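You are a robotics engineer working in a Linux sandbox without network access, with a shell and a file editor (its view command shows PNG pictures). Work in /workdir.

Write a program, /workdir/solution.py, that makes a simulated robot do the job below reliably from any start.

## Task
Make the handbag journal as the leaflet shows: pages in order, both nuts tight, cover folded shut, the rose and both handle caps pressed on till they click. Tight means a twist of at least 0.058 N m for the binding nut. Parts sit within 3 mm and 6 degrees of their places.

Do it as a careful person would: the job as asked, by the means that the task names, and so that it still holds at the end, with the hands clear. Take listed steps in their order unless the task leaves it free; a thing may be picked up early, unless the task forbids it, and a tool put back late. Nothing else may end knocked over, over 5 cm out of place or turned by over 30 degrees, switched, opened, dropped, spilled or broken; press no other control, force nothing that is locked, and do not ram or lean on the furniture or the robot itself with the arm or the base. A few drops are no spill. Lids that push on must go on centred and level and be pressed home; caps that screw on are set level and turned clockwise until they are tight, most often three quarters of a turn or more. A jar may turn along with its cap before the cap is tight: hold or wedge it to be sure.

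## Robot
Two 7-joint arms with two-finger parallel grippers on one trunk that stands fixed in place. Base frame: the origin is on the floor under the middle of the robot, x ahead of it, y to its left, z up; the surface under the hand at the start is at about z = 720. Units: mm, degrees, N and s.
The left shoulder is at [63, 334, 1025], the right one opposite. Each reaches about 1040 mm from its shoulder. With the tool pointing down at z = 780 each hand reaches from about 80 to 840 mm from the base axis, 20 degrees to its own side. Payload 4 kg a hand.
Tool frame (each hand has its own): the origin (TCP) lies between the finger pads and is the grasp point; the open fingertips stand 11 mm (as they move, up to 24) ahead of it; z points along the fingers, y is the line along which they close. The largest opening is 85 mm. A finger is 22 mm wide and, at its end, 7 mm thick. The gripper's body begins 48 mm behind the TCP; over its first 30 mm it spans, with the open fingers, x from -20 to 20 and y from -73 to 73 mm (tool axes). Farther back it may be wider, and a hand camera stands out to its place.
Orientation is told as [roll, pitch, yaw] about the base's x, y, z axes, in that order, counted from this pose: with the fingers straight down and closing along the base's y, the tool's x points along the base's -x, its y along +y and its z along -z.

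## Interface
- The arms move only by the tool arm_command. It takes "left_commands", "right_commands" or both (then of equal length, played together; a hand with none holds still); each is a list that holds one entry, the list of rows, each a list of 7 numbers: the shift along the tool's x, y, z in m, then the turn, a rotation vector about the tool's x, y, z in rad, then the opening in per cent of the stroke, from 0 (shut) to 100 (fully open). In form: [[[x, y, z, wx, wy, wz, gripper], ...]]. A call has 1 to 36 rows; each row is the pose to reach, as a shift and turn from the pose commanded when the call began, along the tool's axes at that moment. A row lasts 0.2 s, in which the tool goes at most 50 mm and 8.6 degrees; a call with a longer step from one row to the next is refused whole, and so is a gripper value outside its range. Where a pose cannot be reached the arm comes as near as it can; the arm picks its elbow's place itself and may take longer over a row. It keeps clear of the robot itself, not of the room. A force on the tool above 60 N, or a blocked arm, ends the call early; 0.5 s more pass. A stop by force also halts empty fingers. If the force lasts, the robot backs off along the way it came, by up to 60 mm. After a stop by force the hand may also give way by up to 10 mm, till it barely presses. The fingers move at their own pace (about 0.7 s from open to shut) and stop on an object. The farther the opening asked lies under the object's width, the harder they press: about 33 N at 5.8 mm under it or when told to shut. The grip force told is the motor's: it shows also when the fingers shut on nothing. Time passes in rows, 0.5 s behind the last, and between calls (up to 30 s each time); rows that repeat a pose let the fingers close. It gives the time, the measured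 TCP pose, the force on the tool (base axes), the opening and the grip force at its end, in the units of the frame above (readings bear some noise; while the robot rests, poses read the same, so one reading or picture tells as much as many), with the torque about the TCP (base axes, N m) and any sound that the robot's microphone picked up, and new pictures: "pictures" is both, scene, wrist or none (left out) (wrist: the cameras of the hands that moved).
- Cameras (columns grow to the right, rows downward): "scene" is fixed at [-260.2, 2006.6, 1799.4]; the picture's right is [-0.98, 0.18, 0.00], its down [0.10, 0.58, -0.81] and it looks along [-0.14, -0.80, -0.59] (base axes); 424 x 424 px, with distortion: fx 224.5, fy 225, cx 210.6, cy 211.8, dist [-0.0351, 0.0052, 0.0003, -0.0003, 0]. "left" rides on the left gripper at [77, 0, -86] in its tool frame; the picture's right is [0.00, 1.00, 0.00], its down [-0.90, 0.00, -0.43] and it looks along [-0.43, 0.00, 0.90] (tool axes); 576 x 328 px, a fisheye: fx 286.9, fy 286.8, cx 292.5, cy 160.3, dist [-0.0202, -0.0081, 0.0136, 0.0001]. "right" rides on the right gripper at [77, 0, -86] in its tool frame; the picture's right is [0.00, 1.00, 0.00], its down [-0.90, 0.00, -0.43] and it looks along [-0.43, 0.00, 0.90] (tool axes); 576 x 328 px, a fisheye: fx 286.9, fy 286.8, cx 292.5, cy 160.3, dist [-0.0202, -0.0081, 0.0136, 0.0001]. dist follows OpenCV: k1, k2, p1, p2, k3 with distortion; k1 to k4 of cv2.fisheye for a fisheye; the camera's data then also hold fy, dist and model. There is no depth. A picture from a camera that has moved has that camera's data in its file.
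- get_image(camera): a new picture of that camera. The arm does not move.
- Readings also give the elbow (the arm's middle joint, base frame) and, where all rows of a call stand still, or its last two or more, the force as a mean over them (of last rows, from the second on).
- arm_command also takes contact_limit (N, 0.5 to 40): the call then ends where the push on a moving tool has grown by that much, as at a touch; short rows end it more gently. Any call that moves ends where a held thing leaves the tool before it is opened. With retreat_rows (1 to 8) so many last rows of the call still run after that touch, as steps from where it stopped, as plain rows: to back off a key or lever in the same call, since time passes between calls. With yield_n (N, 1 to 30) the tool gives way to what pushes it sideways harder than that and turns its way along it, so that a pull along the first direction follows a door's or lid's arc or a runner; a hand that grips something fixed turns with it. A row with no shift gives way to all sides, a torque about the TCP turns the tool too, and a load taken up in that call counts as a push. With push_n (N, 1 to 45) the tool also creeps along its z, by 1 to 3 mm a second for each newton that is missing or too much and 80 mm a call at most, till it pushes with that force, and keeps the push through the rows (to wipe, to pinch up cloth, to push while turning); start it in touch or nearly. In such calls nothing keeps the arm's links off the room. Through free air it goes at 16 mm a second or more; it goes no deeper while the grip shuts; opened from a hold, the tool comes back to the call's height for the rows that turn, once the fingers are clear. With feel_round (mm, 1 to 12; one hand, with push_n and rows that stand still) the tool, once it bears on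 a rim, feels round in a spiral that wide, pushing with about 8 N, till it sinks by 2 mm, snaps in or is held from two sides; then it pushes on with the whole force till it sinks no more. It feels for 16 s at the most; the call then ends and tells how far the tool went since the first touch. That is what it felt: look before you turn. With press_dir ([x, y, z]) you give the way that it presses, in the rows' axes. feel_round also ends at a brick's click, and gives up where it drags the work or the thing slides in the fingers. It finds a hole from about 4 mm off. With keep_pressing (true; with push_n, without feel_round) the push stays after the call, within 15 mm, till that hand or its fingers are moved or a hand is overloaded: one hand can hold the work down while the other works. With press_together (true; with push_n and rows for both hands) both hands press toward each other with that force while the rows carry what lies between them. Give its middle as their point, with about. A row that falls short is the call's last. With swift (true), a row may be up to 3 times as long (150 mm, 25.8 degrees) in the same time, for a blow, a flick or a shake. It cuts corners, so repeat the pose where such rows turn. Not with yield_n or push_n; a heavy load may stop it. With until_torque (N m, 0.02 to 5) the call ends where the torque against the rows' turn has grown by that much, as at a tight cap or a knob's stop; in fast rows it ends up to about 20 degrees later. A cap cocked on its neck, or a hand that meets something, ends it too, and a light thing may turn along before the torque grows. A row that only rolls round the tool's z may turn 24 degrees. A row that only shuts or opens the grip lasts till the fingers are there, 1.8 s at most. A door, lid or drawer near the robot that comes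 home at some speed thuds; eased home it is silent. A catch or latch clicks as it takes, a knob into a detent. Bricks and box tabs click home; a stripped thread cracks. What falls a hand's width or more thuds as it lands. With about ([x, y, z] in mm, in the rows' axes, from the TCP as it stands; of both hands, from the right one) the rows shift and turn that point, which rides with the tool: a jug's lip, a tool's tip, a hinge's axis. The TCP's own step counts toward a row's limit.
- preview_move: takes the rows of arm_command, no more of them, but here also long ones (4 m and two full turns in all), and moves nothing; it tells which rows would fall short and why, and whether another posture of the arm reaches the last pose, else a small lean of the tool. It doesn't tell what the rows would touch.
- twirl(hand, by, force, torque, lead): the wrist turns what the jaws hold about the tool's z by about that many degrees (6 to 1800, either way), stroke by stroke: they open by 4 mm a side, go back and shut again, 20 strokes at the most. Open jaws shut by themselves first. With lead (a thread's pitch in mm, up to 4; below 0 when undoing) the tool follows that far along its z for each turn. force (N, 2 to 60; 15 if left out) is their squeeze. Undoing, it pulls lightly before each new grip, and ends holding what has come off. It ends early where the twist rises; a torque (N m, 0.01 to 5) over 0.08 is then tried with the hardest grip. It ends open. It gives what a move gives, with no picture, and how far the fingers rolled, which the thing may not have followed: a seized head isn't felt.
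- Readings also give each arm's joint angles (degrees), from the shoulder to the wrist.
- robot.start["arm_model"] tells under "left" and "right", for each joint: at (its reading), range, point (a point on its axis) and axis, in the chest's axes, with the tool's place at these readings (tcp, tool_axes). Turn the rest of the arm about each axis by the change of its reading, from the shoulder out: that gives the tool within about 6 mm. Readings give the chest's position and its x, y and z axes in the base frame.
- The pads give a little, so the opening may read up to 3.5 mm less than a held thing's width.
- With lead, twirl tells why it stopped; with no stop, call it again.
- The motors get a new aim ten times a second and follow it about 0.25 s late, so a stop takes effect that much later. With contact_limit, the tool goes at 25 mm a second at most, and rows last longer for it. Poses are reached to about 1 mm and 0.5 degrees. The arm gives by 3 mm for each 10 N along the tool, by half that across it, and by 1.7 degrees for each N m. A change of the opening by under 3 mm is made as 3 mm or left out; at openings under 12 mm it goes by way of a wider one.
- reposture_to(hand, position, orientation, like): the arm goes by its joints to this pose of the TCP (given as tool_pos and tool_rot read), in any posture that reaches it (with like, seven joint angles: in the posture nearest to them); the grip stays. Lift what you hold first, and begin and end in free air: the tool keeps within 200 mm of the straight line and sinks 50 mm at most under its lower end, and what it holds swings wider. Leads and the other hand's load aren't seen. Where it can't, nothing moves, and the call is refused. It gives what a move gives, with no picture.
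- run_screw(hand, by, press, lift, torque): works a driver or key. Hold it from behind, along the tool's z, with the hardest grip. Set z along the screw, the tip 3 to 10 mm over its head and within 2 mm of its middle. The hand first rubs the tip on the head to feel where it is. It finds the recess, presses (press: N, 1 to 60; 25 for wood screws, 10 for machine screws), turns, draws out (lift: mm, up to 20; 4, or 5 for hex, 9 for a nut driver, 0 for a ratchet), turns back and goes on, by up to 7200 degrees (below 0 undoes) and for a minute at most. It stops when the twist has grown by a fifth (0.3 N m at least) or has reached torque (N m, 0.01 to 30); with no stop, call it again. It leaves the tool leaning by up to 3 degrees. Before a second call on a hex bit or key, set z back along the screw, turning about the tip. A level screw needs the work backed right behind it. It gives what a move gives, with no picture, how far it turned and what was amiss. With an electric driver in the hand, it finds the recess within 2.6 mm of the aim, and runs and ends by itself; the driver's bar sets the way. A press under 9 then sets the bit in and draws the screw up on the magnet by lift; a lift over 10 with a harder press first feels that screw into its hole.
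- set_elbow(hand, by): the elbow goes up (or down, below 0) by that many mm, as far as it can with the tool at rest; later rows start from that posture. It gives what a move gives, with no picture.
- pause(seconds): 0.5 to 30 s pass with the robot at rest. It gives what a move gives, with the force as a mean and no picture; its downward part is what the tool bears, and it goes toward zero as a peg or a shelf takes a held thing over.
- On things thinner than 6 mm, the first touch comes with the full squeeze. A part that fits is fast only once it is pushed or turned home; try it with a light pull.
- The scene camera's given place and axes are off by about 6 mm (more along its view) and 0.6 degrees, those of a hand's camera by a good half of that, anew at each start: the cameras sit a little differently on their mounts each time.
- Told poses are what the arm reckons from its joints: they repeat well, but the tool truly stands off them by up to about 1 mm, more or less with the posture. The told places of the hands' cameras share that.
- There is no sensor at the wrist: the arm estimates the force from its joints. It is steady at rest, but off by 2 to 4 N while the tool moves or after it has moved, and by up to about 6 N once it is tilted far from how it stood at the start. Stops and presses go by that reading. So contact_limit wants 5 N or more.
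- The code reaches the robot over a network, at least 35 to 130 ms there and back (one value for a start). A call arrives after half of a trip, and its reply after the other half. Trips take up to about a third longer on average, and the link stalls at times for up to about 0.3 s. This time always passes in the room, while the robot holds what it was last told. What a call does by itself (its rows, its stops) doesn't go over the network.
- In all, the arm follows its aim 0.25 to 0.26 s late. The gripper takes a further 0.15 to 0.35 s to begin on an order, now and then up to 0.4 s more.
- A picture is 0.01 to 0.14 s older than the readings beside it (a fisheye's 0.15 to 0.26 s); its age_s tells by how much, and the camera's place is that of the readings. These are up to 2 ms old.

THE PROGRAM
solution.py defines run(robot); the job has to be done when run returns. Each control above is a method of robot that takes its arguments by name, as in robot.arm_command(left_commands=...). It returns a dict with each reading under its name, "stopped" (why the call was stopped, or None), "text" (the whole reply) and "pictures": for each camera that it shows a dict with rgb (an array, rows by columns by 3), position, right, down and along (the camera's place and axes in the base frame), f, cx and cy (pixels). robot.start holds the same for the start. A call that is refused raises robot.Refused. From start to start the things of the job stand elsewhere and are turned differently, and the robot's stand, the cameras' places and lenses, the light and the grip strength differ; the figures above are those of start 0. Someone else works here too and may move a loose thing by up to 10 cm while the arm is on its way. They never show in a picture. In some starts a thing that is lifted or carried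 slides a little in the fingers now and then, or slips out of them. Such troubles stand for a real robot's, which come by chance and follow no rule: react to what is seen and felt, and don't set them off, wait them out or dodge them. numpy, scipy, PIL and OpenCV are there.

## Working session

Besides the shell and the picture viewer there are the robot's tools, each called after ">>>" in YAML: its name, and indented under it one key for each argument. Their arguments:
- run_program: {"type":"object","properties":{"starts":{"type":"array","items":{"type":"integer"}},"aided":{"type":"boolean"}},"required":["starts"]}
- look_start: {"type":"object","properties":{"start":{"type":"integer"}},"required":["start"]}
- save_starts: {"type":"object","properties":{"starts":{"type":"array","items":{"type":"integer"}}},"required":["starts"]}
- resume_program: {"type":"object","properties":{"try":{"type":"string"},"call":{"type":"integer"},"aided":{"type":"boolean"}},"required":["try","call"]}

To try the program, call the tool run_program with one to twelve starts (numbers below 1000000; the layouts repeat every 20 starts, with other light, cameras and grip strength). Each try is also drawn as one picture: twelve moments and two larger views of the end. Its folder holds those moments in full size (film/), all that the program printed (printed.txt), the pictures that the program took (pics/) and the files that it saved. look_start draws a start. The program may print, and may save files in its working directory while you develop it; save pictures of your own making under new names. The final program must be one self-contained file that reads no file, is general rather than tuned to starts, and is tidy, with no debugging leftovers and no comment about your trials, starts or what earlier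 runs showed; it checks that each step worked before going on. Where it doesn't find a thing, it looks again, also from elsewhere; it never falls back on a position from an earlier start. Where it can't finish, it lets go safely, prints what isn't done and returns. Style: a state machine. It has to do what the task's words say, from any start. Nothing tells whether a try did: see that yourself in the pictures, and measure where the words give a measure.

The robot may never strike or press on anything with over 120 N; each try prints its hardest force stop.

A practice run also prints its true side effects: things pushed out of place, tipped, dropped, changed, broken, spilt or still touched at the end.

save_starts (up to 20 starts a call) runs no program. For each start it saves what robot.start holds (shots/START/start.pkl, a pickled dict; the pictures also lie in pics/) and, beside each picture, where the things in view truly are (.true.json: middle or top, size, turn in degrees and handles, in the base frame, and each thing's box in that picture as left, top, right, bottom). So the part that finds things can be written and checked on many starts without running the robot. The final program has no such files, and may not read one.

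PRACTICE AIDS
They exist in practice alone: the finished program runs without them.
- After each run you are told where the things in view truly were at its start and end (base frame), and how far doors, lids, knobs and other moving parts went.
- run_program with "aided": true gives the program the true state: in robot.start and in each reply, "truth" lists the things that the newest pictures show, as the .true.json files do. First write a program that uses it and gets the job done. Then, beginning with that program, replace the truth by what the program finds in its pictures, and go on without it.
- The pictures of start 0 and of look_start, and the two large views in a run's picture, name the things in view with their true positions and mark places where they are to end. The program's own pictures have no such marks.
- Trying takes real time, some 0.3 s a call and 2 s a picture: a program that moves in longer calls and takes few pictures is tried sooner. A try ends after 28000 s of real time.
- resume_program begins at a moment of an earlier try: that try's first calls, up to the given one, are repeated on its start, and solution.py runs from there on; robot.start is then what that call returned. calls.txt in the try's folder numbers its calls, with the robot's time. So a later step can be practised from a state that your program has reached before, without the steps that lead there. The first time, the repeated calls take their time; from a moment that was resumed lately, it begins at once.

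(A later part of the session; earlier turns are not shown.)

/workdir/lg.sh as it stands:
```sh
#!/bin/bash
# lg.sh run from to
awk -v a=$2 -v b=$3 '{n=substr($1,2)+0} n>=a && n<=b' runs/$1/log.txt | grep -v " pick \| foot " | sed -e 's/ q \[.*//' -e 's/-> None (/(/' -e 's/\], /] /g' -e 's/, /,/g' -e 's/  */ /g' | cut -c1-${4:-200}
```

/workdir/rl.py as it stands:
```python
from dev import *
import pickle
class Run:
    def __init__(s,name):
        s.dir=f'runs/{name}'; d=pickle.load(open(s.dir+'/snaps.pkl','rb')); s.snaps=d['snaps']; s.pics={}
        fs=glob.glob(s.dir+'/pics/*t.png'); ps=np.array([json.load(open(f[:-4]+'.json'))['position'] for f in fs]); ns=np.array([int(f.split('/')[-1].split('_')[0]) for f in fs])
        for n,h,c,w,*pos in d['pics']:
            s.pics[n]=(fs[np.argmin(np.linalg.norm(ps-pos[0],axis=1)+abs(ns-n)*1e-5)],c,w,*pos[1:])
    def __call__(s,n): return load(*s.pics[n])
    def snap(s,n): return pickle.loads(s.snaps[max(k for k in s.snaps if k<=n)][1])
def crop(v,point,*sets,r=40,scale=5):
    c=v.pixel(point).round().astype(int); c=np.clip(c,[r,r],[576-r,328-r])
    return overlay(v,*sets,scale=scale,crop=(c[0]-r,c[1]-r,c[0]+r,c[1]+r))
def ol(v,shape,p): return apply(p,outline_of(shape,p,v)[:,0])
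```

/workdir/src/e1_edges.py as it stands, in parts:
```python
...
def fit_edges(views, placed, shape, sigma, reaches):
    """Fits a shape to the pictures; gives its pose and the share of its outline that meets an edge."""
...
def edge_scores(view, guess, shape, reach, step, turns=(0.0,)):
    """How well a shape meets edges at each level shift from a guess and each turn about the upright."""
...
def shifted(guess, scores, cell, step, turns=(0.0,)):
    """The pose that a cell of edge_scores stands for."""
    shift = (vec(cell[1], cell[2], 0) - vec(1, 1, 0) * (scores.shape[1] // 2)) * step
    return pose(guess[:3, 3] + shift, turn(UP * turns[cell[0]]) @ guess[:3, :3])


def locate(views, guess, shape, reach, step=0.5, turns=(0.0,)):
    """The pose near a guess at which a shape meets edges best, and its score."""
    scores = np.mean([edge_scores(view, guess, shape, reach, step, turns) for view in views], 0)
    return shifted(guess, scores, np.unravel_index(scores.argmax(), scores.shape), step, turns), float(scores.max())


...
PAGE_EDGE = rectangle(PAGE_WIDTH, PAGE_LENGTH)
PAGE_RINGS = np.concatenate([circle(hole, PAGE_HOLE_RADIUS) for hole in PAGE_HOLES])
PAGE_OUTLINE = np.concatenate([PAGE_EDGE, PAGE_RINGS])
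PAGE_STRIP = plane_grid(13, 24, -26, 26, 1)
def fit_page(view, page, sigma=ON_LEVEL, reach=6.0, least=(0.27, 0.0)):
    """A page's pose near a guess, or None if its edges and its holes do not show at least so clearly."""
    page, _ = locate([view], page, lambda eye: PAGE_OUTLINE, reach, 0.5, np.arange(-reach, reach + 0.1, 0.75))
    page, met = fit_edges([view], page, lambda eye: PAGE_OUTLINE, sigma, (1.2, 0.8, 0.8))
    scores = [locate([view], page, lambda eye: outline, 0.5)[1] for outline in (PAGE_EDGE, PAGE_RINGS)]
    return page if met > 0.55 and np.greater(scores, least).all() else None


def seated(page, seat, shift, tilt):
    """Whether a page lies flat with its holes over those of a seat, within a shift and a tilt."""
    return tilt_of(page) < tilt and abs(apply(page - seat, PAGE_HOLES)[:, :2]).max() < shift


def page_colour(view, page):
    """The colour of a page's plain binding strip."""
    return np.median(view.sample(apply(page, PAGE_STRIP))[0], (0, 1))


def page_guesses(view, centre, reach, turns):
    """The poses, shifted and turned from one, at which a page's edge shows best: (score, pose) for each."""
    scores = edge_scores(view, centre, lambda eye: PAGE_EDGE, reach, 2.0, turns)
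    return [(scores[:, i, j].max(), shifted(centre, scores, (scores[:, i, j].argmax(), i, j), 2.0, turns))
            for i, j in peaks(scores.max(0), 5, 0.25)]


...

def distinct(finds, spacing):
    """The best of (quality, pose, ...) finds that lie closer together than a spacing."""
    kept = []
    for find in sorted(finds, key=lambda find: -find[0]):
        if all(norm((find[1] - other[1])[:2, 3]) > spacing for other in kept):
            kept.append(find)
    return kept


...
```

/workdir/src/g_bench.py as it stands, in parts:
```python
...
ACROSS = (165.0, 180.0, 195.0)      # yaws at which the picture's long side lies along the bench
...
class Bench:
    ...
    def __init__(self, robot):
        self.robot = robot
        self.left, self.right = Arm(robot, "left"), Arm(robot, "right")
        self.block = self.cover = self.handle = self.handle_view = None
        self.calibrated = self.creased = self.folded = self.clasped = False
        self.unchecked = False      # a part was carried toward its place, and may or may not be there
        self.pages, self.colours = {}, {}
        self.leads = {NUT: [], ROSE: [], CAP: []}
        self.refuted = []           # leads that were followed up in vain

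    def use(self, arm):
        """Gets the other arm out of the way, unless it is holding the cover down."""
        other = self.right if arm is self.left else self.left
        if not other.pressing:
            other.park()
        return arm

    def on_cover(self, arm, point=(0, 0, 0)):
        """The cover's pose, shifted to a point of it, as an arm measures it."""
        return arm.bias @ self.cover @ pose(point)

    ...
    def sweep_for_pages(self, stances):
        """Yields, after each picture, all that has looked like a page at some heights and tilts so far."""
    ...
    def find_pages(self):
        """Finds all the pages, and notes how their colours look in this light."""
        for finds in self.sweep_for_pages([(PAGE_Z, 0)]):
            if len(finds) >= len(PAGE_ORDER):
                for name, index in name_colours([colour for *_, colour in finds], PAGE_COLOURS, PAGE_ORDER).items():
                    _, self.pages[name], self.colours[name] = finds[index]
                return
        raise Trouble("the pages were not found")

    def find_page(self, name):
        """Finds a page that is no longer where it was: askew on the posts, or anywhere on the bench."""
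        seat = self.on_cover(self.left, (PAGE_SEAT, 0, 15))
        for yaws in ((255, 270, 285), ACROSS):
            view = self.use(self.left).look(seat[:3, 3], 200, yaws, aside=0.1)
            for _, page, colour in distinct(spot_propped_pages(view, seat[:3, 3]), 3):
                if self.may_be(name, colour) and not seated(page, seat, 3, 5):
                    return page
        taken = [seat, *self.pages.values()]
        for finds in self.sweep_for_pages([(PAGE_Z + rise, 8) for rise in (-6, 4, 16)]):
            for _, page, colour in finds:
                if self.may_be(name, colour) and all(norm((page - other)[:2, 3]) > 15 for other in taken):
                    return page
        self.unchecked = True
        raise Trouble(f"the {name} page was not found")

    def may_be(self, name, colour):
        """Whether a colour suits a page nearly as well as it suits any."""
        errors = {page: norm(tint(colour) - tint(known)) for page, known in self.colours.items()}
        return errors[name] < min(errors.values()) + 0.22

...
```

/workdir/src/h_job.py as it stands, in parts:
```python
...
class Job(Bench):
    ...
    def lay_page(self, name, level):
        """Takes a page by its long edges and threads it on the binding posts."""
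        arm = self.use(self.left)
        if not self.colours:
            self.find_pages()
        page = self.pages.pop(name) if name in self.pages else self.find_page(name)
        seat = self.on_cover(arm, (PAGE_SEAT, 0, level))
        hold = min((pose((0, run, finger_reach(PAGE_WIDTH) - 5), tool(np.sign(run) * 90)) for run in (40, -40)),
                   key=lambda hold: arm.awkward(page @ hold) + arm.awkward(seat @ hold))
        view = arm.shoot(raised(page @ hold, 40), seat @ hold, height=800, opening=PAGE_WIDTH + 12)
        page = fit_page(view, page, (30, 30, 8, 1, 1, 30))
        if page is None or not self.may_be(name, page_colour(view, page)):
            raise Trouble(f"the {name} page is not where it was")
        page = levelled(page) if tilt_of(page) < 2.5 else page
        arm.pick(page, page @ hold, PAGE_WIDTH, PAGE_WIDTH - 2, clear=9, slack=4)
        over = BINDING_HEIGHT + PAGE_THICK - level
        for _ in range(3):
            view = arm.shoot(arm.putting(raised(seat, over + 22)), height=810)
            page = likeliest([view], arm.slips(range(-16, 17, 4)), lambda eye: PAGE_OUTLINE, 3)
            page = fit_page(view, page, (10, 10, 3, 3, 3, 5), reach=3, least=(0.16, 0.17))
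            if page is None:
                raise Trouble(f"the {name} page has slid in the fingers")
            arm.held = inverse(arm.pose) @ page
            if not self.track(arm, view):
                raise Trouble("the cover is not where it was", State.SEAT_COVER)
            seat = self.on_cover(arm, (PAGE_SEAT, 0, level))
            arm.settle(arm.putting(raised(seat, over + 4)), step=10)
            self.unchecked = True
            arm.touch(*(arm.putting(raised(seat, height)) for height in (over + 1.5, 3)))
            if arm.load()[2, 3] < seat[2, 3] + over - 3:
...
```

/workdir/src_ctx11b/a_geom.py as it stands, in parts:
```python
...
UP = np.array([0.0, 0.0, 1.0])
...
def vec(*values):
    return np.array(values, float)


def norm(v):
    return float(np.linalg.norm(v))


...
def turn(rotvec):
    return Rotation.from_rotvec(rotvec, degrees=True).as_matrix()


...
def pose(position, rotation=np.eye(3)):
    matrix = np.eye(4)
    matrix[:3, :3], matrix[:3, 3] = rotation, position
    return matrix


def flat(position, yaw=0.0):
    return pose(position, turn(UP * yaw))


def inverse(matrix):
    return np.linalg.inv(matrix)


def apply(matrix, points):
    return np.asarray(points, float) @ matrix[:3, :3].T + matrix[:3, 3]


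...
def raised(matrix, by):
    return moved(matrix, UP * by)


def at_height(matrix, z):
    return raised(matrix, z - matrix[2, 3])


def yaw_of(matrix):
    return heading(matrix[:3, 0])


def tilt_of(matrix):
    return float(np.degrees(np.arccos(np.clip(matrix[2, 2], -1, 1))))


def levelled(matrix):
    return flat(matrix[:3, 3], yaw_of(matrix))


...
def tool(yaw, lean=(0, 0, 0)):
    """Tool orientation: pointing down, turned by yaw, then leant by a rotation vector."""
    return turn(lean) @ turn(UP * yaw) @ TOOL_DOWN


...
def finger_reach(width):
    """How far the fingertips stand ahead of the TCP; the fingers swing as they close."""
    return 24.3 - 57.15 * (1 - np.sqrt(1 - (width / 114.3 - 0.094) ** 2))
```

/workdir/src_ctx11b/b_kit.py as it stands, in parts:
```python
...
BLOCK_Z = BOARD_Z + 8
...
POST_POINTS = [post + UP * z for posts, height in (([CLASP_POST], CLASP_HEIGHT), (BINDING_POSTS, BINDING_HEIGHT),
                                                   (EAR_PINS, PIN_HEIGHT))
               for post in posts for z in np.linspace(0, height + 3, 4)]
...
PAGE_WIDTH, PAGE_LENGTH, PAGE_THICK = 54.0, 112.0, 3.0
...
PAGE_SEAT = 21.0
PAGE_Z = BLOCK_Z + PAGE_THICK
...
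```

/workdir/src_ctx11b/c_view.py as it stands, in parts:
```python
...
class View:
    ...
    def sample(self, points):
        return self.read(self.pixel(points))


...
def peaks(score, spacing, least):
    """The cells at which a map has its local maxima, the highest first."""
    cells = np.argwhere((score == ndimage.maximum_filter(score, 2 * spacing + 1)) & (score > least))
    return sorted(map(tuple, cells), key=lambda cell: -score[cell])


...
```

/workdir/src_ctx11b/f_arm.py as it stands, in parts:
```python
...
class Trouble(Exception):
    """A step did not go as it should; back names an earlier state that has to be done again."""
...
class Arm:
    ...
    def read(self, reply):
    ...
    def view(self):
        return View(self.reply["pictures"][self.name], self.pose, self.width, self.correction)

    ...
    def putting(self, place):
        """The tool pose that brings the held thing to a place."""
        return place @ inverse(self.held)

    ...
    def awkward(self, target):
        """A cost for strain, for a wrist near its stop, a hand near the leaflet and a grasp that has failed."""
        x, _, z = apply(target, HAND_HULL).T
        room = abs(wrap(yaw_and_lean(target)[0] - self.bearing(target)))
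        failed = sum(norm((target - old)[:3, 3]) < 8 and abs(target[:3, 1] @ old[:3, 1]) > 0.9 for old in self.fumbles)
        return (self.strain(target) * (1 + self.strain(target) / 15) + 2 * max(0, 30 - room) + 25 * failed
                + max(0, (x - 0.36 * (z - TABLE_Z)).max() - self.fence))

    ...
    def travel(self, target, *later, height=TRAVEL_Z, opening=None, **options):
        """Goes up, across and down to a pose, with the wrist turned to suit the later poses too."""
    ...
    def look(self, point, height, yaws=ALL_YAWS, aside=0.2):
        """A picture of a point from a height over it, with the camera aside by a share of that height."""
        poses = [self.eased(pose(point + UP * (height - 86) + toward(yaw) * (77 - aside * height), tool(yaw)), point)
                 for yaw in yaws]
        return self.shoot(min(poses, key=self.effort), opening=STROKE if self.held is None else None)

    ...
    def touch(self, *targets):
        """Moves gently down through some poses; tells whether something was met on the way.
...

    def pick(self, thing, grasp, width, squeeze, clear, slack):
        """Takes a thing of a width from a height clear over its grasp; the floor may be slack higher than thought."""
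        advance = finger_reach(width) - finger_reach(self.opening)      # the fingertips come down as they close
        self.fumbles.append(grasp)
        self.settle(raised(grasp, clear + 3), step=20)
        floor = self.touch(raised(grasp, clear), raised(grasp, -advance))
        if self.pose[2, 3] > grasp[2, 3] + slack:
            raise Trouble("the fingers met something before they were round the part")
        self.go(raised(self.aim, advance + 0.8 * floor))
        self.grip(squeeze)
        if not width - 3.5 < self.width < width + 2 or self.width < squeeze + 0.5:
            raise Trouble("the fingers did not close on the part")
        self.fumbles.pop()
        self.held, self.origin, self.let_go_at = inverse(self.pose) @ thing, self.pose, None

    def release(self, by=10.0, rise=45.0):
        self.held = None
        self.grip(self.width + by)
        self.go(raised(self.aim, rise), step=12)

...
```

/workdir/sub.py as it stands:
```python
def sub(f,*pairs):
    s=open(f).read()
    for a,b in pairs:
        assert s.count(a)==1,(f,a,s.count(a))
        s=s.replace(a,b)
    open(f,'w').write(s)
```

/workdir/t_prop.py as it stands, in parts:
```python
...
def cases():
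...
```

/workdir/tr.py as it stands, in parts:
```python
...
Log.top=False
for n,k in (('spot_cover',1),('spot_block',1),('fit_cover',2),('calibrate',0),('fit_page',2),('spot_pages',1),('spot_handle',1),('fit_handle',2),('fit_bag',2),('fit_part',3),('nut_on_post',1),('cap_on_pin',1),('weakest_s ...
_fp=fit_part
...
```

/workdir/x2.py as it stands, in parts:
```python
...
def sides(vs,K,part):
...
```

```bash
cd /workdir
sed -i "s/('spot_pages',1),/('spot_pages',1),('spot_propped_pages',1),/" tr.py
for f in runs/038*/log.txt; do grep -v "   locate\|   fit_edges" $f > tmp.txt; mv tmp.txt $f; done; python t_prop.py | cut -c1-220
```

```text
12 62 ([524.0, 79.0, 750.0], -92, 30) ([524.05, 79.04, 751.68], 87.96, 28.29) [0.53 0.87 0.61 0.39] | edge only ([524.08, 79.15, 751.89], 87.8, 28.23) 1.0 0.41
12 119 ([521.0, 84.0, 751.0], -92, 33) ([521.11, 82.42, 751.82], 88.03, 32.68) [0.55 0.97 0.59 0.36] | edge only ([521.01, 82.43, 751.86], 88.05, 32.74) 0.98 0.36
13 125 ([453.0, 164.0, 740.0], -85, 7) ([452.99, 164.35, 740.02], 95.2, 7.27) [0.4  0.96 0.43 0.38] | edge only ([452.92, 164.5, 741.89], 95.43, 7.23) 0.97 0.4
5 112 ([531.0, 90.0, 749.0], -98, 26) ([531.14, 88.76, 749.95], 81.83, 26.39) [0.59 0.98 0.61 0.66] | edge only ([531.07, 88.72, 749.13], 81.41, 25.67) 0.96 0.67
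6 53 ([516.0, 63.0, 748.0], -90, 26) ([516.38, 63.83, 750.3], 90.13, 24.39) [0.54 0.86 0.51 0.45] | edge only ([516.34, 64.06, 751.47], 90.84, 24.65) 0.97 0.45
6 110 ([515.0, 38.0, 759.0], 93, 120) ([515.07, 39.76, 759.69], -86.38, 60.07) [0.64 1.   0.67 0.74] | edge only ([515.07, 39.75, 759.73], -86.41, 60.03) 1.0 0.74
7 49 ([419.0, -54.0, 745.0], -90, 18) ([419.09, -54.62, 748.53], 90.24, 17.91) [0.6  0.96 0.67 0.55] | edge only ([418.96, -54.66, 747.63], 89.77, 17.38) 1.0 0.54
7 157 ([503.0, -50.0, 754.0], -89, 25) ([501.56, -50.76, 755.9], 90.58, 23.41) [0.43 0.95 0.3  0.47] | edge only ([501.43, -50.68, 756.08], 90.92, 23.28) 0.98 0.45
9 80 ([552.0, 17.0, 752.0], -89, 28) ([551.0, 17.67, 753.82], 93.54, 27.03) [0.45 0.69 0.52 0.28] | edge only ([552.54, 19.84, 757.71], 90.82, 26.58) 0.99 0.36
9 124 ([554.0, 129.0, 740.0], -93, 7) ([554.1, 129.03, 740.36], 86.78, 7.21) [0.37 0.93 0.41 0.35] | edge only ([554.02, 129.05, 742.4], 86.68, 6.51) 0.96 0.37
```

```bash
cd /workdir; cat > t_prop2.py <<'E'
from t_prop import *
import sys
from multiprocessing import Pool
LEANS=[(0,0,0),(0,14,0),(0,-14,0),(0,28,0),(0,-28,0),(12,0,0),(-12,0,0)]
def prove(view,guess):
    guess, met = fit_edges([view], guess, lambda eye: PAGE_EDGE, (30, 30, 8, 10, 10, 30), (3, 2, 1.5, 1.0))
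    ends = locate([view], guess, lambda eye: PAGE_EDGE[abs(PAGE_EDGE[:, 1, 0]) > 0.5], 1.0, 1.0)[1]
    return max(((locate([view], p, lambda eye: PAGE_RINGS, 1.5)[1],ends,met,p) for p in (guess, guess @ flat((0, 0, 0), 180))),key=lambda r:r[0])
def search(view,point):
    stances = [flat(point, yaw) @ pose((0, 0, 0), turn((0,lean,0))) for yaw in range(0, 360, 30) for lean in (5,18,30)]
    guesses = distinct([g for s in stances for g in page_guesses(view, s, 90, np.arange(-15, 15, 3.0))],6)[:30]
    out=[]
    for k,(_,g) in enumerate(guesses):
        g=max((locate([view],raised(levelled(g),dz)@pose((0,0,0),turn(l)),lambda e:PAGE_EDGE,6,1.5,(-3,0,3)) for l in LEANS for dz in (-8,3)),key=lambda f:f[1])[0]
        out.append((k,*prove(view,g)))
    return out
C=cases()
def work(i):
    s,n,v,seat,T=C[i]; t0=time.time(); out=search(v,seat)
    hit=lambda p: any(norm((p[:3,3]-t[1])[:2])<6 for t in T)
    good=[o for o in out if hit(o[4])]; bad=[o for o in out if not hit(o[4]) and norm((o[4][:3,3]-seat)[:2])>4]
    f=lambda L: (lambda o:(o[0],*np.round(o[1:4],2).tolist(),round(tilt_of(o[4]))))(max(L,key=lambda o:2*o[1]+o[2]+o[3])) if L else None
    return f'{s}:{n} t{T[-1][3]} good {f(good)} bad {f(bad)} {time.time()-t0:.0f}s'
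if __name__=='__main__':
    seen=set(); idx=[]
    for i,c in enumerate(C):
        k=(c[0],str(np.round(vec(*c[4][-1][1])/6)),round(yaw_of(c[2].hand)/45))
        if k not in seen: idx.append(i); seen.add(k)
    with Pool(2) as p:
        for r in p.imap(work,idx): print(r)
E
OMP_NUM_THREADS=1 timeout 550 python t_prop2.py
```

```text
12:52 t29 good (0, 0.44, 0.6, 0.99, 27) bad (10, 0.39, 0.54, 0.71, 12) 4s
12:63 t30 good (0, 0.46, 0.61, 0.98, 28) bad (28, 0.26, 0.45, 0.87, 28) 4s
12:74 t31 good (4, 0.5, 0.59, 1.0, 29) bad (5, 0.14, 0.55, 0.86, 14) 4s
12:120 t33 good (0, 0.33, 0.54, 1.0, 30) bad (24, 0.18, 0.43, 0.94, 2) 4s
13:52 t12 good (1, 0.58, 0.55, 0.98, 11) bad (3, 0.19, 0.52, 0.75, 15) 4s
13:53 t12 good (1, 0.63, 0.53, 0.98, 12) bad (23, 0.17, 0.45, 0.92, 0) 3s
13:125 t7 good (9, 0.39, 0.44, 0.98, 7) bad (3, 0.05, 0.64, 0.95, 6) 4s
13:126 t7 good (4, 0.68, 0.48, 0.94, 6) bad (27, 0.27, 0.47, 0.74, 14) 4s
4:49 t25 good (1, 0.59, 0.58, 0.97, 24) bad (13, 0.14, 0.48, 0.76, 14) 4s
4:113 t13 good (2, 0.72, 0.73, 1.0, 13) bad (0, 0.31, 0.57, 1.0, 3) 4s
4:114 t13 good (2, 0.62, 0.73, 1.0, 13) bad (0, 0.29, 0.75, 0.99, 3) 4s
4:161 t23 good (0, 0.48, 0.57, 0.89, 17) bad (1, 0.35, 0.51, 0.68, 25) 4s
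4:195 t3 good (0, 0.33, 0.71, 0.94, 3) bad (2, 0.13, 0.67, 0.91, 6) 4s
4:196 t3 good (0, 0.43, 0.62, 0.92, 0) bad (15, 0.27, 0.4, 0.93, 9) 4s
5:49 t22 good (0, 0.68, 0.7, 1.0, 22) bad (1, 0.34, 0.37, 0.83, 28) 4s
5:61 t23 good (0, 0.3, 0.38, 0.88, 29) bad (1, 0.29, 0.37, 0.86, 24) 3s
5:112 t26 good (2, 0.31, 0.51, 0.86, 32) bad (9, 0.19, 0.46, 0.85, 29) 3s
5:113 t26 good (0, 0.32, 0.51, 0.81, 31) bad (11, 0.16, 0.45, 0.95, 3) 4s
5:210 t25 good (0, 0.28, 0.47, 0.89, 18) bad (16, 0.17, 0.63, 0.66, 14) 4s
6:53 t26 good (1, 0.37, 0.56, 0.95, 26) bad (27, 0.11, 0.43, 1.0, 1) 4s
6:54 t26 good (7, 0.35, 0.37, 1.0, 28) bad (14, 0.18, 0.46, 0.92, 1) 4s
6:110 t120 good (6, 0.05, 0.12, 0.84, 26) bad (4, 0.21, 0.28, 0.84, 27) 4s
6:111 t120 good (2, 0.08, 0.15, 0.76, 36) bad (14, 0.12, 0.67, 0.85, 3) 4s
6:131 t141 good (0, 0.31, 0.4, 0.89, 34) bad (12, 0.26, 0.34, 0.86, 10) 4s
6:132 t141 good (0, 0.69, 0.46, 1.0, 39) bad (5, 0.3, 0.35, 0.8, 4) 3s
7:49 t18 good (1, 0.3, 0.77, 0.98, 14) bad (2, 0.15, 0.54, 0.86, 12) 4s
7:50 t18 good None bad (6, 0.21, 0.49, 0.85, 11) 2s
7:126 t7 good (0, 0.69, 0.74, 1.0, 7) bad (15, 0.15, 0.69, 0.72, 5) 4s
7:157 t25 good (0, 0.32, 0.22, 0.88, 7) bad (6, 0.11, 0.43, 1.0, 2) 3s
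7:158 t25 good (7, 0.28, 0.31, 0.94, 23) bad (12, 0.18, 0.44, 0.92, 2) 3s
8:79 t0 good (0, 0.74, 0.78, 1.0, 1) bad (2, 0.16, 0.68, 0.94, 1) 3s
8:89 t0 good (0, 0.71, 0.78, 1.0, 0) bad (1, 0.18, 0.67, 0.92, 2) 3s
8:100 t0 good (0, 0.67, 0.77, 1.0, 0) bad (1, 0.18, 0.66, 0.93, 1) 3s
8:120 t0 good (0, 0.72, 0.78, 0.99, 0) bad (1, 0.19, 0.68, 0.93, 2) 3s
8:131 t0 good (0, 0.69, 0.79, 0.99, 1) bad (2, 0.19, 0.67, 0.94, 0) 3s
8:141 t0 good (0, 0.72, 0.78, 1.0, 0) bad (2, 0.18, 0.69, 0.91, 1) 3s
8:169 t0 good (19, 0.71, 0.76, 0.99, 1) bad (17, 0.36, 0.64, 0.81, 5) 3s
8:179 t0 good (0, 0.72, 0.76, 0.99, 0) bad (1, 0.17, 0.65, 0.93, 4) 3s
9:50 t19 good (0, 0.63, 0.61, 0.95, 18) bad (2, 0.14, 0.48, 0.92, 7) 4s
9:80 t28 good (2, 0.4, 0.54, 0.99, 29) bad (5, 0.11, 0.39, 0.98, 2) 3s
9:81 t28 good (15, 0.36, 0.58, 0.96, 28) bad (16, 0.16, 0.45, 0.95, 4) 3s
9:124 t7 good (20, 0.09, 0.4, 0.93, 10) bad (8, 0.13, 0.7, 0.77, 30) 3s
9:125 t7 good (2, 0.56, 0.46, 0.93, 6) bad (3, 0.12, 0.5, 0.85, 12) 3s
9:157 t0 good (0, 0.74, 0.78, 1.0, 1) bad (9, 0.12, 0.63, 0.72, 8) 3s
9:166 t0 good (0, 0.76, 0.79, 1.0, 1) bad (10, 0.1, 0.43, 0.94, 11) 3s
9:202 t0 good (0, 0.71, 0.79, 1.0, 0) bad (15, 0.28, 0.34, 0.81, 38) 3s
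9:211 t0 good (0, 0.71, 0.82, 1.0, 1) bad (9, 0.1, 0.36, 0.84, 13) 3s
9:247 t0 good (0, 0.72, 0.82, 1.0, 1) bad (13, 0.16, 0.47, 0.78, 8) 3s
```

```bash
cd /workdir; cat > ed.py <<'E'
from sub import sub
sub('t_prop2.py',
('''def search(view,point):''','''LEANS=[(0,a,0) for a in (-32,-24,-16,-8,0,8,16,24,32)]+[(12,0,0),(-12,0,0)]
def search(view,point):
    stances = [flat(point, yaw) @ pose((0, 0, 0), turn((0,lean,0))) for yaw in range(0, 360, 30) for lean in (5,18,30)]
    guesses = distinct([g for s in stances for g in page_guesses(view, s, 100, np.arange(-15, 15, 3.0))],8)[:12]
    out=[]
    for k,(_,g) in enumerate(guesses):
        fits=[locate([view],raised(levelled(g),dz)@flat((0,0,0),f)@pose((0,0,0),turn(l)),lambda e:PAGE_OUTLINE,7,1.0,(-4,-2,0,2,4)) for l in LEANS for dz in (-8,2) for f in (0,180)]
        for g,_ in sorted(fits,key=lambda f:-f[1])[:4]:
            g,met=fit_edges([view], g, lambda eye: PAGE_OUTLINE, (30, 30, 8, 10, 10, 30), (2, 1.5, 1.0))
            ends = locate([view], g, lambda eye: PAGE_EDGE[abs(PAGE_EDGE[:, 1, 0]) > 0.5], 1.0, 1.0)[1]
            out.append((k,locate([view], g, lambda eye: PAGE_RINGS, 1.5)[1],ends,met,g))
    return out
def search0(view,point):'''),
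("round(tilt_of(o[4]))))","round(tilt_of(o[4])),round(min(norm((o[4][:3,3]-t[1])[:2]) for t in T))))"),
("if k not in seen:","if k not in seen and not (c[0] in '89' and c[1]>166):"))
E
python ed.py; OMP_NUM_THREADS=1 timeout 570 python t_prop2.py
```

```text
12:52 t29 good (0, 0.44, 0.6, 0.85, 27, 1) bad (5, 0.12, 0.41, 0.98, 11, 51) 6s
12:63 t30 good (0, 0.46, 0.61, 0.85, 28, 0) bad (7, 0.4, 0.18, 0.65, 31, 8) 6s
12:74 t31 good (8, 0.5, 0.61, 0.88, 31, 1) bad (6, 0.26, 0.28, 0.85, 19, 49) 6s
12:120 t33 good (0, 0.31, 0.56, 0.85, 30, 1) bad (9, 0.23, 0.32, 0.85, 24, 98) 6s
13:52 t12 good (1, 0.59, 0.59, 0.93, 12, 1) bad (8, 0.2, 0.49, 0.74, 17, 134) 6s
13:53 t12 good (2, 0.67, 0.53, 0.96, 12, 1) bad (6, 0.48, 0.17, 0.61, 7, 54) 6s
13:125 t7 good None bad (5, 0.44, 0.04, 0.7, 8, 103) 6s
13:126 t7 good (7, 0.7, 0.49, 0.97, 7, 0) bad (9, 0.23, 0.31, 0.81, 37, 7) 6s
4:49 t25 good (0, 0.59, 0.58, 0.88, 25, 1) bad (7, 0.31, 0.07, 0.62, 36, 53) 6s
4:113 t13 good (1, 0.71, 0.74, 0.93, 14, 1) bad (0, 0.65, 0.52, 0.91, 2, 98) 6s
4:114 t13 good (2, 0.64, 0.73, 0.89, 13, 2) bad (0, 0.64, 0.72, 0.95, 2, 98) 7s
4:161 t23 good (0, 0.67, 0.64, 0.82, 20, 1) bad (1, 0.3, 0.6, 0.5, 32, 10) 7s
4:195 t3 good (0, 0.49, 0.64, 0.78, 2, 5) bad (2, 0.12, 0.67, 0.81, 6, 109) 7s
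4:196 t3 good (0, 0.44, 0.61, 0.79, 1, 4) bad (11, 0.35, 0.47, 0.67, 15, 56) 7s
5:49 t22 good (0, 0.65, 0.5, 0.82, 18, 2) bad (9, 0.1, 0.4, 1.0, 10, 67) 7s
5:61 t23 good (0, 0.69, 0.35, 0.76, 13, 2) bad (7, 0.1, 0.39, 1.0, 10, 66) 7s
5:112 t26 good (0, 0.69, 0.59, 0.86, 26, 1) bad (0, 0.53, 0.23, 0.74, 9, 7) 7s
5:113 t26 good (0, 0.34, 0.61, 0.69, 19, 3) bad (10, 0.19, 0.4, 0.66, 26, 59) 7s
5:210 t25 good (0, 0.71, 0.68, 0.92, 24, 1) bad (3, 0.13, 0.59, 0.72, 13, 20) 7s
6:53 t26 good (2, 0.45, 0.51, 0.86, 24, 1) bad (6, 0.39, -0.03, 0.64, 3, 112) 7s
6:54 t26 good (1, 0.48, 0.36, 0.92, 25, 1) bad (5, 0.4, -0.12, 0.71, 9, 105) 7s
6:110 t120 good (8, 0.35, 0.2, 0.59, 29, 3) bad (3, 0.22, 0.4, 0.76, 9, 49) 7s
6:111 t120 good (5, 0.34, 0.14, 0.65, 25, 3) bad (1, 0.2, 0.4, 0.75, 5, 49) 7s
6:131 t141 good (0, 0.74, 0.8, 1.0, 39, 2) bad (10, 0.41, 0.04, 0.66, 8, 106) 7s
6:132 t141 good (0, 0.74, 0.46, 1.0, 39, 2) bad (10, 0.34, 0.33, 0.74, 17, 48) 7s
7:49 t18 good (7, 0.31, 0.76, 0.86, 14, 2) bad (0, 0.32, 0.35, 0.72, 6, 9) 7s
7:50 t18 good (1, 0.33, 0.35, 0.63, 10, 4) bad (1, 0.33, 0.3, 0.71, 2, 14) 7s
7:126 t7 good (0, 0.69, 0.75, 1.0, 7, 1) bad (9, 0.22, 0.64, 0.77, 21, 52) 7s
7:157 t25 good (5, 0.47, 0.29, 0.96, 23, 2) bad (6, 0.18, 0.38, 0.77, 5, 18) 7s
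7:158 t25 good (3, 0.35, 0.26, 0.87, 13, 3) bad (11, 0.31, 0.29, 0.72, 34, 21) 7s
8:79 t0 good (1, 0.74, 0.78, 1.0, 0, 0) bad (2, 0.17, 0.68, 0.89, 0, 25) 7s
8:89 t0 good (1, 0.71, 0.78, 1.0, 0, 0) bad (2, 0.19, 0.68, 0.86, 2, 24) 7s
8:100 t0 good (1, 0.67, 0.77, 1.0, 0, 0) bad (2, 0.18, 0.67, 0.82, 1, 24) 7s
8:120 t0 good (0, 0.71, 0.78, 0.99, 1, 1) bad (2, 0.2, 0.68, 0.85, 3, 24) 7s
8:131 t0 good (0, 0.68, 0.79, 0.99, 0, 1) bad (3, 0.18, 0.69, 0.86, 1, 24) 7s
8:141 t0 good (0, 0.72, 0.79, 1.0, 1, 1) bad (3, 0.19, 0.71, 0.83, 2, 24) 7s
9:50 t19 good (0, 0.63, 0.62, 0.94, 18, 0) bad (7, 0.34, 0.35, 0.6, 32, 8) 7s
9:80 t28 good (6, 0.4, 0.56, 0.84, 25, 5) bad (9, 0.1, 0.42, 0.98, 11, 121) 7s
9:81 t28 good (8, 0.32, 0.49, 0.84, 26, 3) bad (7, 0.2, 0.27, 0.83, 33, 115) 7s
9:124 t7 good None bad (11, 0.29, 0.57, 0.6, 20, 78) 7s
9:125 t7 good (5, 0.6, 0.47, 0.93, 7, 0) bad (2, 0.29, 0.13, 0.74, 17, 95) 7s
9:157 t0 good (0, 0.76, 0.77, 1.0, 1, 1) bad (11, 0.1, 0.4, 0.92, 23, 54) 7s
9:166 t0 good (0, 0.75, 0.79, 1.0, 1, 1) bad (10, 0.13, 0.39, 0.89, 7, 57) 7s
```

```bash
cd /workdir; ./lg.sh 038_start5 76 92 170 | grep -v "fit_cover\|TRUTH"; ./lg.sh 038_start12 53 58 170 | grep -v "fit_cover\|TRUTH"
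```

```text
[77 174s] fit_page V77 ([535.4,82.0,749.8] 87.9,23.3) -> ([534.6,82.3,748.9] 87.6,22.8)
[79 178s] left touch ([492.1,82.7,762.2] -6.9,157.2) ([492.1,82.7,750.3] -6.9,157.2) -> True ([492.6,80.2,753.4] -7.1,157.5) w 67.2 F [-1.0,-2.3,3.8]
[81 180s] left grip 52.0 ([491.5,80.1,756.0] -7.0,157.6) w 52.8 F [-1.8,-2.7,2.9]
[84 184s] likeliest ['V84'] -> ([596.3,76.1,775.8] 90.3,8.0)
[84 184s] fit_page V84 ([596.3,76.1,775.8] 90.3,8.0) -> ([596.9,75.3,775.3] 91.9,9.6)
[86 189s] left touch ([550.3,83.2,778.6] -1.4,170.5) ([550.3,83.2,757.6] -1.4,170.5) -> False ([550.3,83.7,757.5] -1.3,170.5) w 52.4 F [-0.9,-0.4,0.5]
[87 190s] left grip 62.4 ([550.3,83.7,757.5] -1.3,170.5) w 62.4 F [-0.8,-0.4,0.6]
[91 195s] fit_page V91 ([595.3,79.8,737.3] 90.1,0.0) -> None
[53 124s] fit_page V53 ([523.8,77.7,751.5] 88.2,26.9) -> ([524.0,76.6,751.1] 88.0,29.0)
[56 129s] left touch ([483.7,70.8,773.0] -2.1,151.0) ([483.7,70.8,761.1] -2.1,151.0) -> True ([483.9,69.7,763.2] -2.1,151.4) w 67.3 F [0.7,-1.4,4.2]
[58 131s] left grip 52.0 ([483.9,71.9,769.4] -2.1,150.8) w 50.0 F [-2.3,1.7,9.7]
[58 131s] XX Trouble the fingers did not close on the part
```

```bash
cd /workdir; grep -h "left grip 52.0" runs/03[2347]*/log.txt | grep -o " w [0-9.]*" | sort | uniq -c | tr '\n' ' '; grep -h "left touch" runs/03[47]*/log.txt | grep -o " w 5[0-9.]*" | sort | uniq -c | tr '\n' ' '
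cat > ed.py <<'E'
from sub import sub
s=open('src/e1_edges.py').read()
a=s.index('def page_guesses'); b=s.index('def distinct')
s=s[:a]+'''def page_signs(view, page):
    """How clearly a picture shows a page's holes and its ends."""
    return locate([view], page, lambda eye: PAGE_RINGS, 1.5)[1], locate([view], page, lambda eye: PAGE_ENDS, 1, 1)[1]


def page_guesses(view, centre, reach, turns):
    """The poses, shifted and turned from one, at which a page's edge shows best: (score, pose) for each."""
    scores = edge_scores(view, centre, lambda eye: PAGE_EDGE, reach, 2.0, turns)
    return [(scores[:, i, j].max(), shifted(centre, scores, (scores[:, i, j].argmax(), i, j), 2.0, turns))
            for i, j in peaks(scores.max(0), 5, 0.28)[:25]]


def spot_pages(view, z, tilt):
    """What looks like a page near a height, tilted by up to about so much: (quality, pose, colour) for each."""
    pages = []
    for _, guess in page_guesses(view, flat((*view.position[:2], z)), view.position[2] - z, np.arange(0, 180, 3.0)):
        guess, met = fit_edges([view], guess, lambda eye: PAGE_EDGE, (30, 30, 8, tilt, tilt, 30), (3, 2, 1.5, 1.0))
        for page in (guess, guess @ flat((0, 0, 0), 180)):
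            signs = (*page_signs(view, page), met)
            if min(signs) > 0.42 and view.sample(apply(page, PAGE_STRIP))[1].all():
                pages.append((sum(signs), page, page_colour(view, page)))
    return pages


def fit_propped_page(views, guess):
    """The page near a guess, which may lean on something with a side or an end: a list of one find, or of none."""
    leans = [(0, angle, 0) for angle in range(-32, 33, 8)] + [(12, 0, 0), (-12, 0, 0)]
    fits = [locate(views, raised(levelled(guess), rise) @ pose((0, 0, 0), turn(UP * yaw) @ turn(lean)),
                   lambda eye: PAGE_OUTLINE, 7, 1.0, np.arange(-4, 5, 2.0))
            for lean in leans for rise in (-6, 0, 5) for yaw in (0, 180)]
    pages = []
    for page, _ in sorted(fits, key=lambda fit: -fit[1])[:6]:
        page, met = fit_edges(views, page, lambda eye: PAGE_OUTLINE, (30, 30, 8, 10, 10, 30), (2, 1.5, 1.0))
        holes, ends = np.mean([page_signs(view, page) for view in views], 0)
        if holes > 0.28 and ends > 0.22 and met > 0.68:
            pages.append((holes + ends + 2 * met, page, page_colour(views[0], page)))
    return distinct(pages, np.inf)


def spot_propped_pages(view, point):
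    """What looks like a page near a point, however it leans: (quality, pose, colour) for each."""
    stances = [pose(point, turn(UP * yaw) @ turn((0, lean, 0))) for yaw in range(0, 360, 30) for lean in (5, 18, 30)]
    guesses = [guess for stance in stances for guess in page_guesses(view, stance, 70, np.arange(-15, 15, 3.0))]
    return distinct([find for _, guess in distinct(guesses, 8)[:9] for find in fit_propped_page([view], guess)], 3)


def squared(page):
    """A leaning page as upright jaws meet it: its frame rolled level and sunk to its low edge, and its width."""
    roll = np.arctan2(page[2, 0], page[2, 2])
    frame = page @ pose((0, 0, 0), turn((0, np.degrees(roll), 0))) @ pose(-UP * PAGE_WIDTH / 2 * abs(np.sin(roll)))
    return frame, PAGE_WIDTH * np.cos(roll) + PAGE_THICK * abs(np.sin(roll))


'''+s[b:]
s=s.replace('''PAGE_RINGS = np''','''PAGE_ENDS = PAGE_EDGE[abs(PAGE_EDGE[:, 1, 0]) > 0.5]
PAGE_RINGS = np''')
open('src/e1_edges.py','w').write(s)

s=open('src/g_bench.py').read()
a=s.index('    def find_page(self'); b=s.index('    def may_be')
s=s[:a]+'''    def search_for_pages(self, seat):
        """Yields what looks like a page: near where one was let go, on the posts, and then anywhere on the bench."""
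        arm = self.use(self.left)
        for point, yaws in ((arm.let_go_at, ACROSS), (seat[:3, 3], (255, 270, 285)), (seat[:3, 3], ACROSS)):
            if point is not None:
                point = vec(*point[:2], BLOCK_Z + 12)
                yield from spot_propped_pages(arm.look(point, 200, yaws, aside=0.1), point)
        for finds in self.sweep_for_pages([(PAGE_Z + rise, 8) for rise in (-6, 4, 16)]):
            yield from finds

    def find_page(self, name, seat):
        """Finds a page that is no longer where it was, and makes sure of it from two sides."""
        arm, others = self.left, list(self.pages.values())

        def suits(page, colour):
            return (self.may_be(name, colour) and not seated(page, seat, 3, 5)
                    and not any(seated(page, other, 10, 10) for other in others))

        for _, rough, tone in self.search_for_pages(seat):
            if suits(rough, tone):
                views = [arm.look(rough[:3, 3], 160, yaw_of(rough) + vec(yaw, yaw + 180), aside=0.3) for yaw in (0, 90)]
                for _, page, colour in fit_propped_page(views, rough):
                    if suits(page, colour):
                        return page
                if not seated(rough, seat, 30, 90):
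                    others.append(rough)
        self.unchecked = True
        raise Trouble(f"the {name} page was not found")

    def page_hold(self, page, place, width=PAGE_WIDTH, runs=(40, -40)):
        """The best hold on a page's long edges at some runs from its middle, and a cost for what is in the way."""
        fixed = [apply(self.on_cover(self.left), POST_POINTS)]
        posts, pages = (np.concatenate(points + [np.zeros((0, 3))]) for points in
                        (fixed, [apply(other, PAGE_EDGE[:, 0]) for other in self.pages.values()]))
        options = []
        for run in runs:
            hold = pose((0, run, finger_reach(width) - 5), tool(np.sign(run) * 90))
            x, y, z = abs(apply(inverse(page @ hold), posts) * (1, 1, 0)).T
            cost = np.max(17 - x[(y > width / 2 - 6) & (y < width / 2 + 23)], initial=0)
            x, y, _ = abs(apply(inverse(page @ hold), pages)).T
            cost += 10 * ((x < 13) & (y < width / 2 + 15)).any()
            options.append((10 * cost + self.left.awkward(page @ hold) + self.left.awkward(place @ hold), hold, cost))
        return min(options, key=lambda option: option[0])[1:]

    def retrieve_page(self, name, seat):
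        """Finds a stray page. If it is propped up or hemmed in, it is laid back on its rails with upright jaws."""
        arm, home = self.left, self.homes[name]
        page = self.find_page(name, seat)
        if tilt_of(page) < 8 and self.page_hold(page, seat)[1] == 0:
            return page
        frame, width = squared(page)
        hold, _ = self.page_hold(frame, home, width, [sign * run for run in (17, 26, 10, 35, 48) for sign in (1, -1)])
        over_stack = apply(frame @ hold, UP * finger_reach(width))[2] - (seat[2, 3] - PAGE_THICK)
        rise = 0.8 - over_stack if norm((page - seat)[:2, 3]) < 70 and -6 < over_stack < 0.8 else 0
        grasp, doubt = raised(frame @ hold, rise), (PAGE_WIDTH - width) / 2
        arm.travel(raised(grasp, 45), home @ hold, height=810, opening=width + 14 + doubt)
        arm.pick(frame, grasp, width, width - 3 - doubt, clear=np.ptp(apply(page, PAGE_EDGE[:, 0])[:, 2]) + 9,
                 slack=5, doubt=doubt)
        arm.travel(arm.putting(raised(home, 14)), height=810)
        arm.touch(arm.putting(raised(home, -2)))
        arm.release(16)
        return home

'''+s[b:]
open('src/g_bench.py','w').write(s)
sub('src/g_bench.py',
("self.pages, self.colours = {}, {}","self.pages, self.homes, self.colours = {}, {}, {}"),
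('''                    _, self.pages[name], self.colours[name] = finds[index]
''','''                    _, self.pages[name], self.colours[name] = finds[index]
                    self.homes[name] = at_height(self.pages[name], PAGE_Z)
'''),
('''        fixed = [apply(self.on_cover(self.left), POST_POINTS)]
        posts, pages = (np.concatenate(points + [np.zeros((0, 3))]) for points in
                        (fixed, [apply(other, PAGE_EDGE[:, 0]) for other in self.pages.values()]))
''','''        posts = apply(self.on_cover(self.left), POST_POINTS)
        pages = np.reshape([apply(other, PAGE_EDGE[:, 0]) for other in self.pages.values()], (-1, 3))
'''),
("x, y, z = abs(apply(inverse(page @ hold), posts) * (1, 1, 0)).T","x, y, _ = abs(apply(inverse(page @ hold), posts)).T"))
sub('src/f_arm.py',
('''    def pick(self, thing, grasp, width, squeeze, clear, slack):
        """Takes a thing of a width from a height clear over its grasp; the floor may be slack higher than thought."""
''','''    def pick(self, thing, grasp, width, squeeze, clear, slack, doubt=0.0):
        """Takes a thing of a width, give or take a doubt, from a height clear over its grasp.

        The floor may be higher than thought by a slack.
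        """
'''),
("if not width - 3.5 < self.width < width + 2 or self.width < squeeze + 0.5:","if not max(width - 3.5 - doubt, squeeze + 0.5) <= self.width < width + 2 + doubt:"))
sub('src/h_job.py',
('''        page = self.pages.pop(name) if name in self.pages else self.find_page(name)
        seat = self.on_cover(arm, (PAGE_SEAT, 0, level))
        hold = min((pose((0, run, finger_reach(PAGE_WIDTH) - 5), tool(np.sign(run) * 90)) for run in (40, -40)),
                   key=lambda hold: arm.awkward(page @ hold) + arm.awkward(seat @ hold))
''','''        seat = self.on_cover(arm, (PAGE_SEAT, 0, level))
        page = self.pages.pop(name) if name in self.pages else self.retrieve_page(name, seat)
        hold, _ = self.page_hold(page, seat)
'''),
("page = fit_page(view, page, (30, 30, 8, 1, 1, 30))","page = fit_page(view, page, (30, 30, 8, 1, 1, 30), reach=9)"),
('''            if page is None:
                raise Trouble(f"the {name} page has slid''','''            if page is None or arm.width < PAGE_WIDTH - 1.1:
                raise Trouble(f"the {name} page has slid'''))
E
python ed.py; sed -n '/def page_hold/,/return home/p' src/g_bench.py | awk 'length>120'
```

```text
      5  w 53.4      24  w 53.5     160  w 53.6      41  w 53.7       5  w 53.8       3  w 53.9       6  w 54.0       2  w 54.1      10  w 53.5      85  w 53.6      17  w 53.7       2  w 54.0       1  w 54.1 
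```

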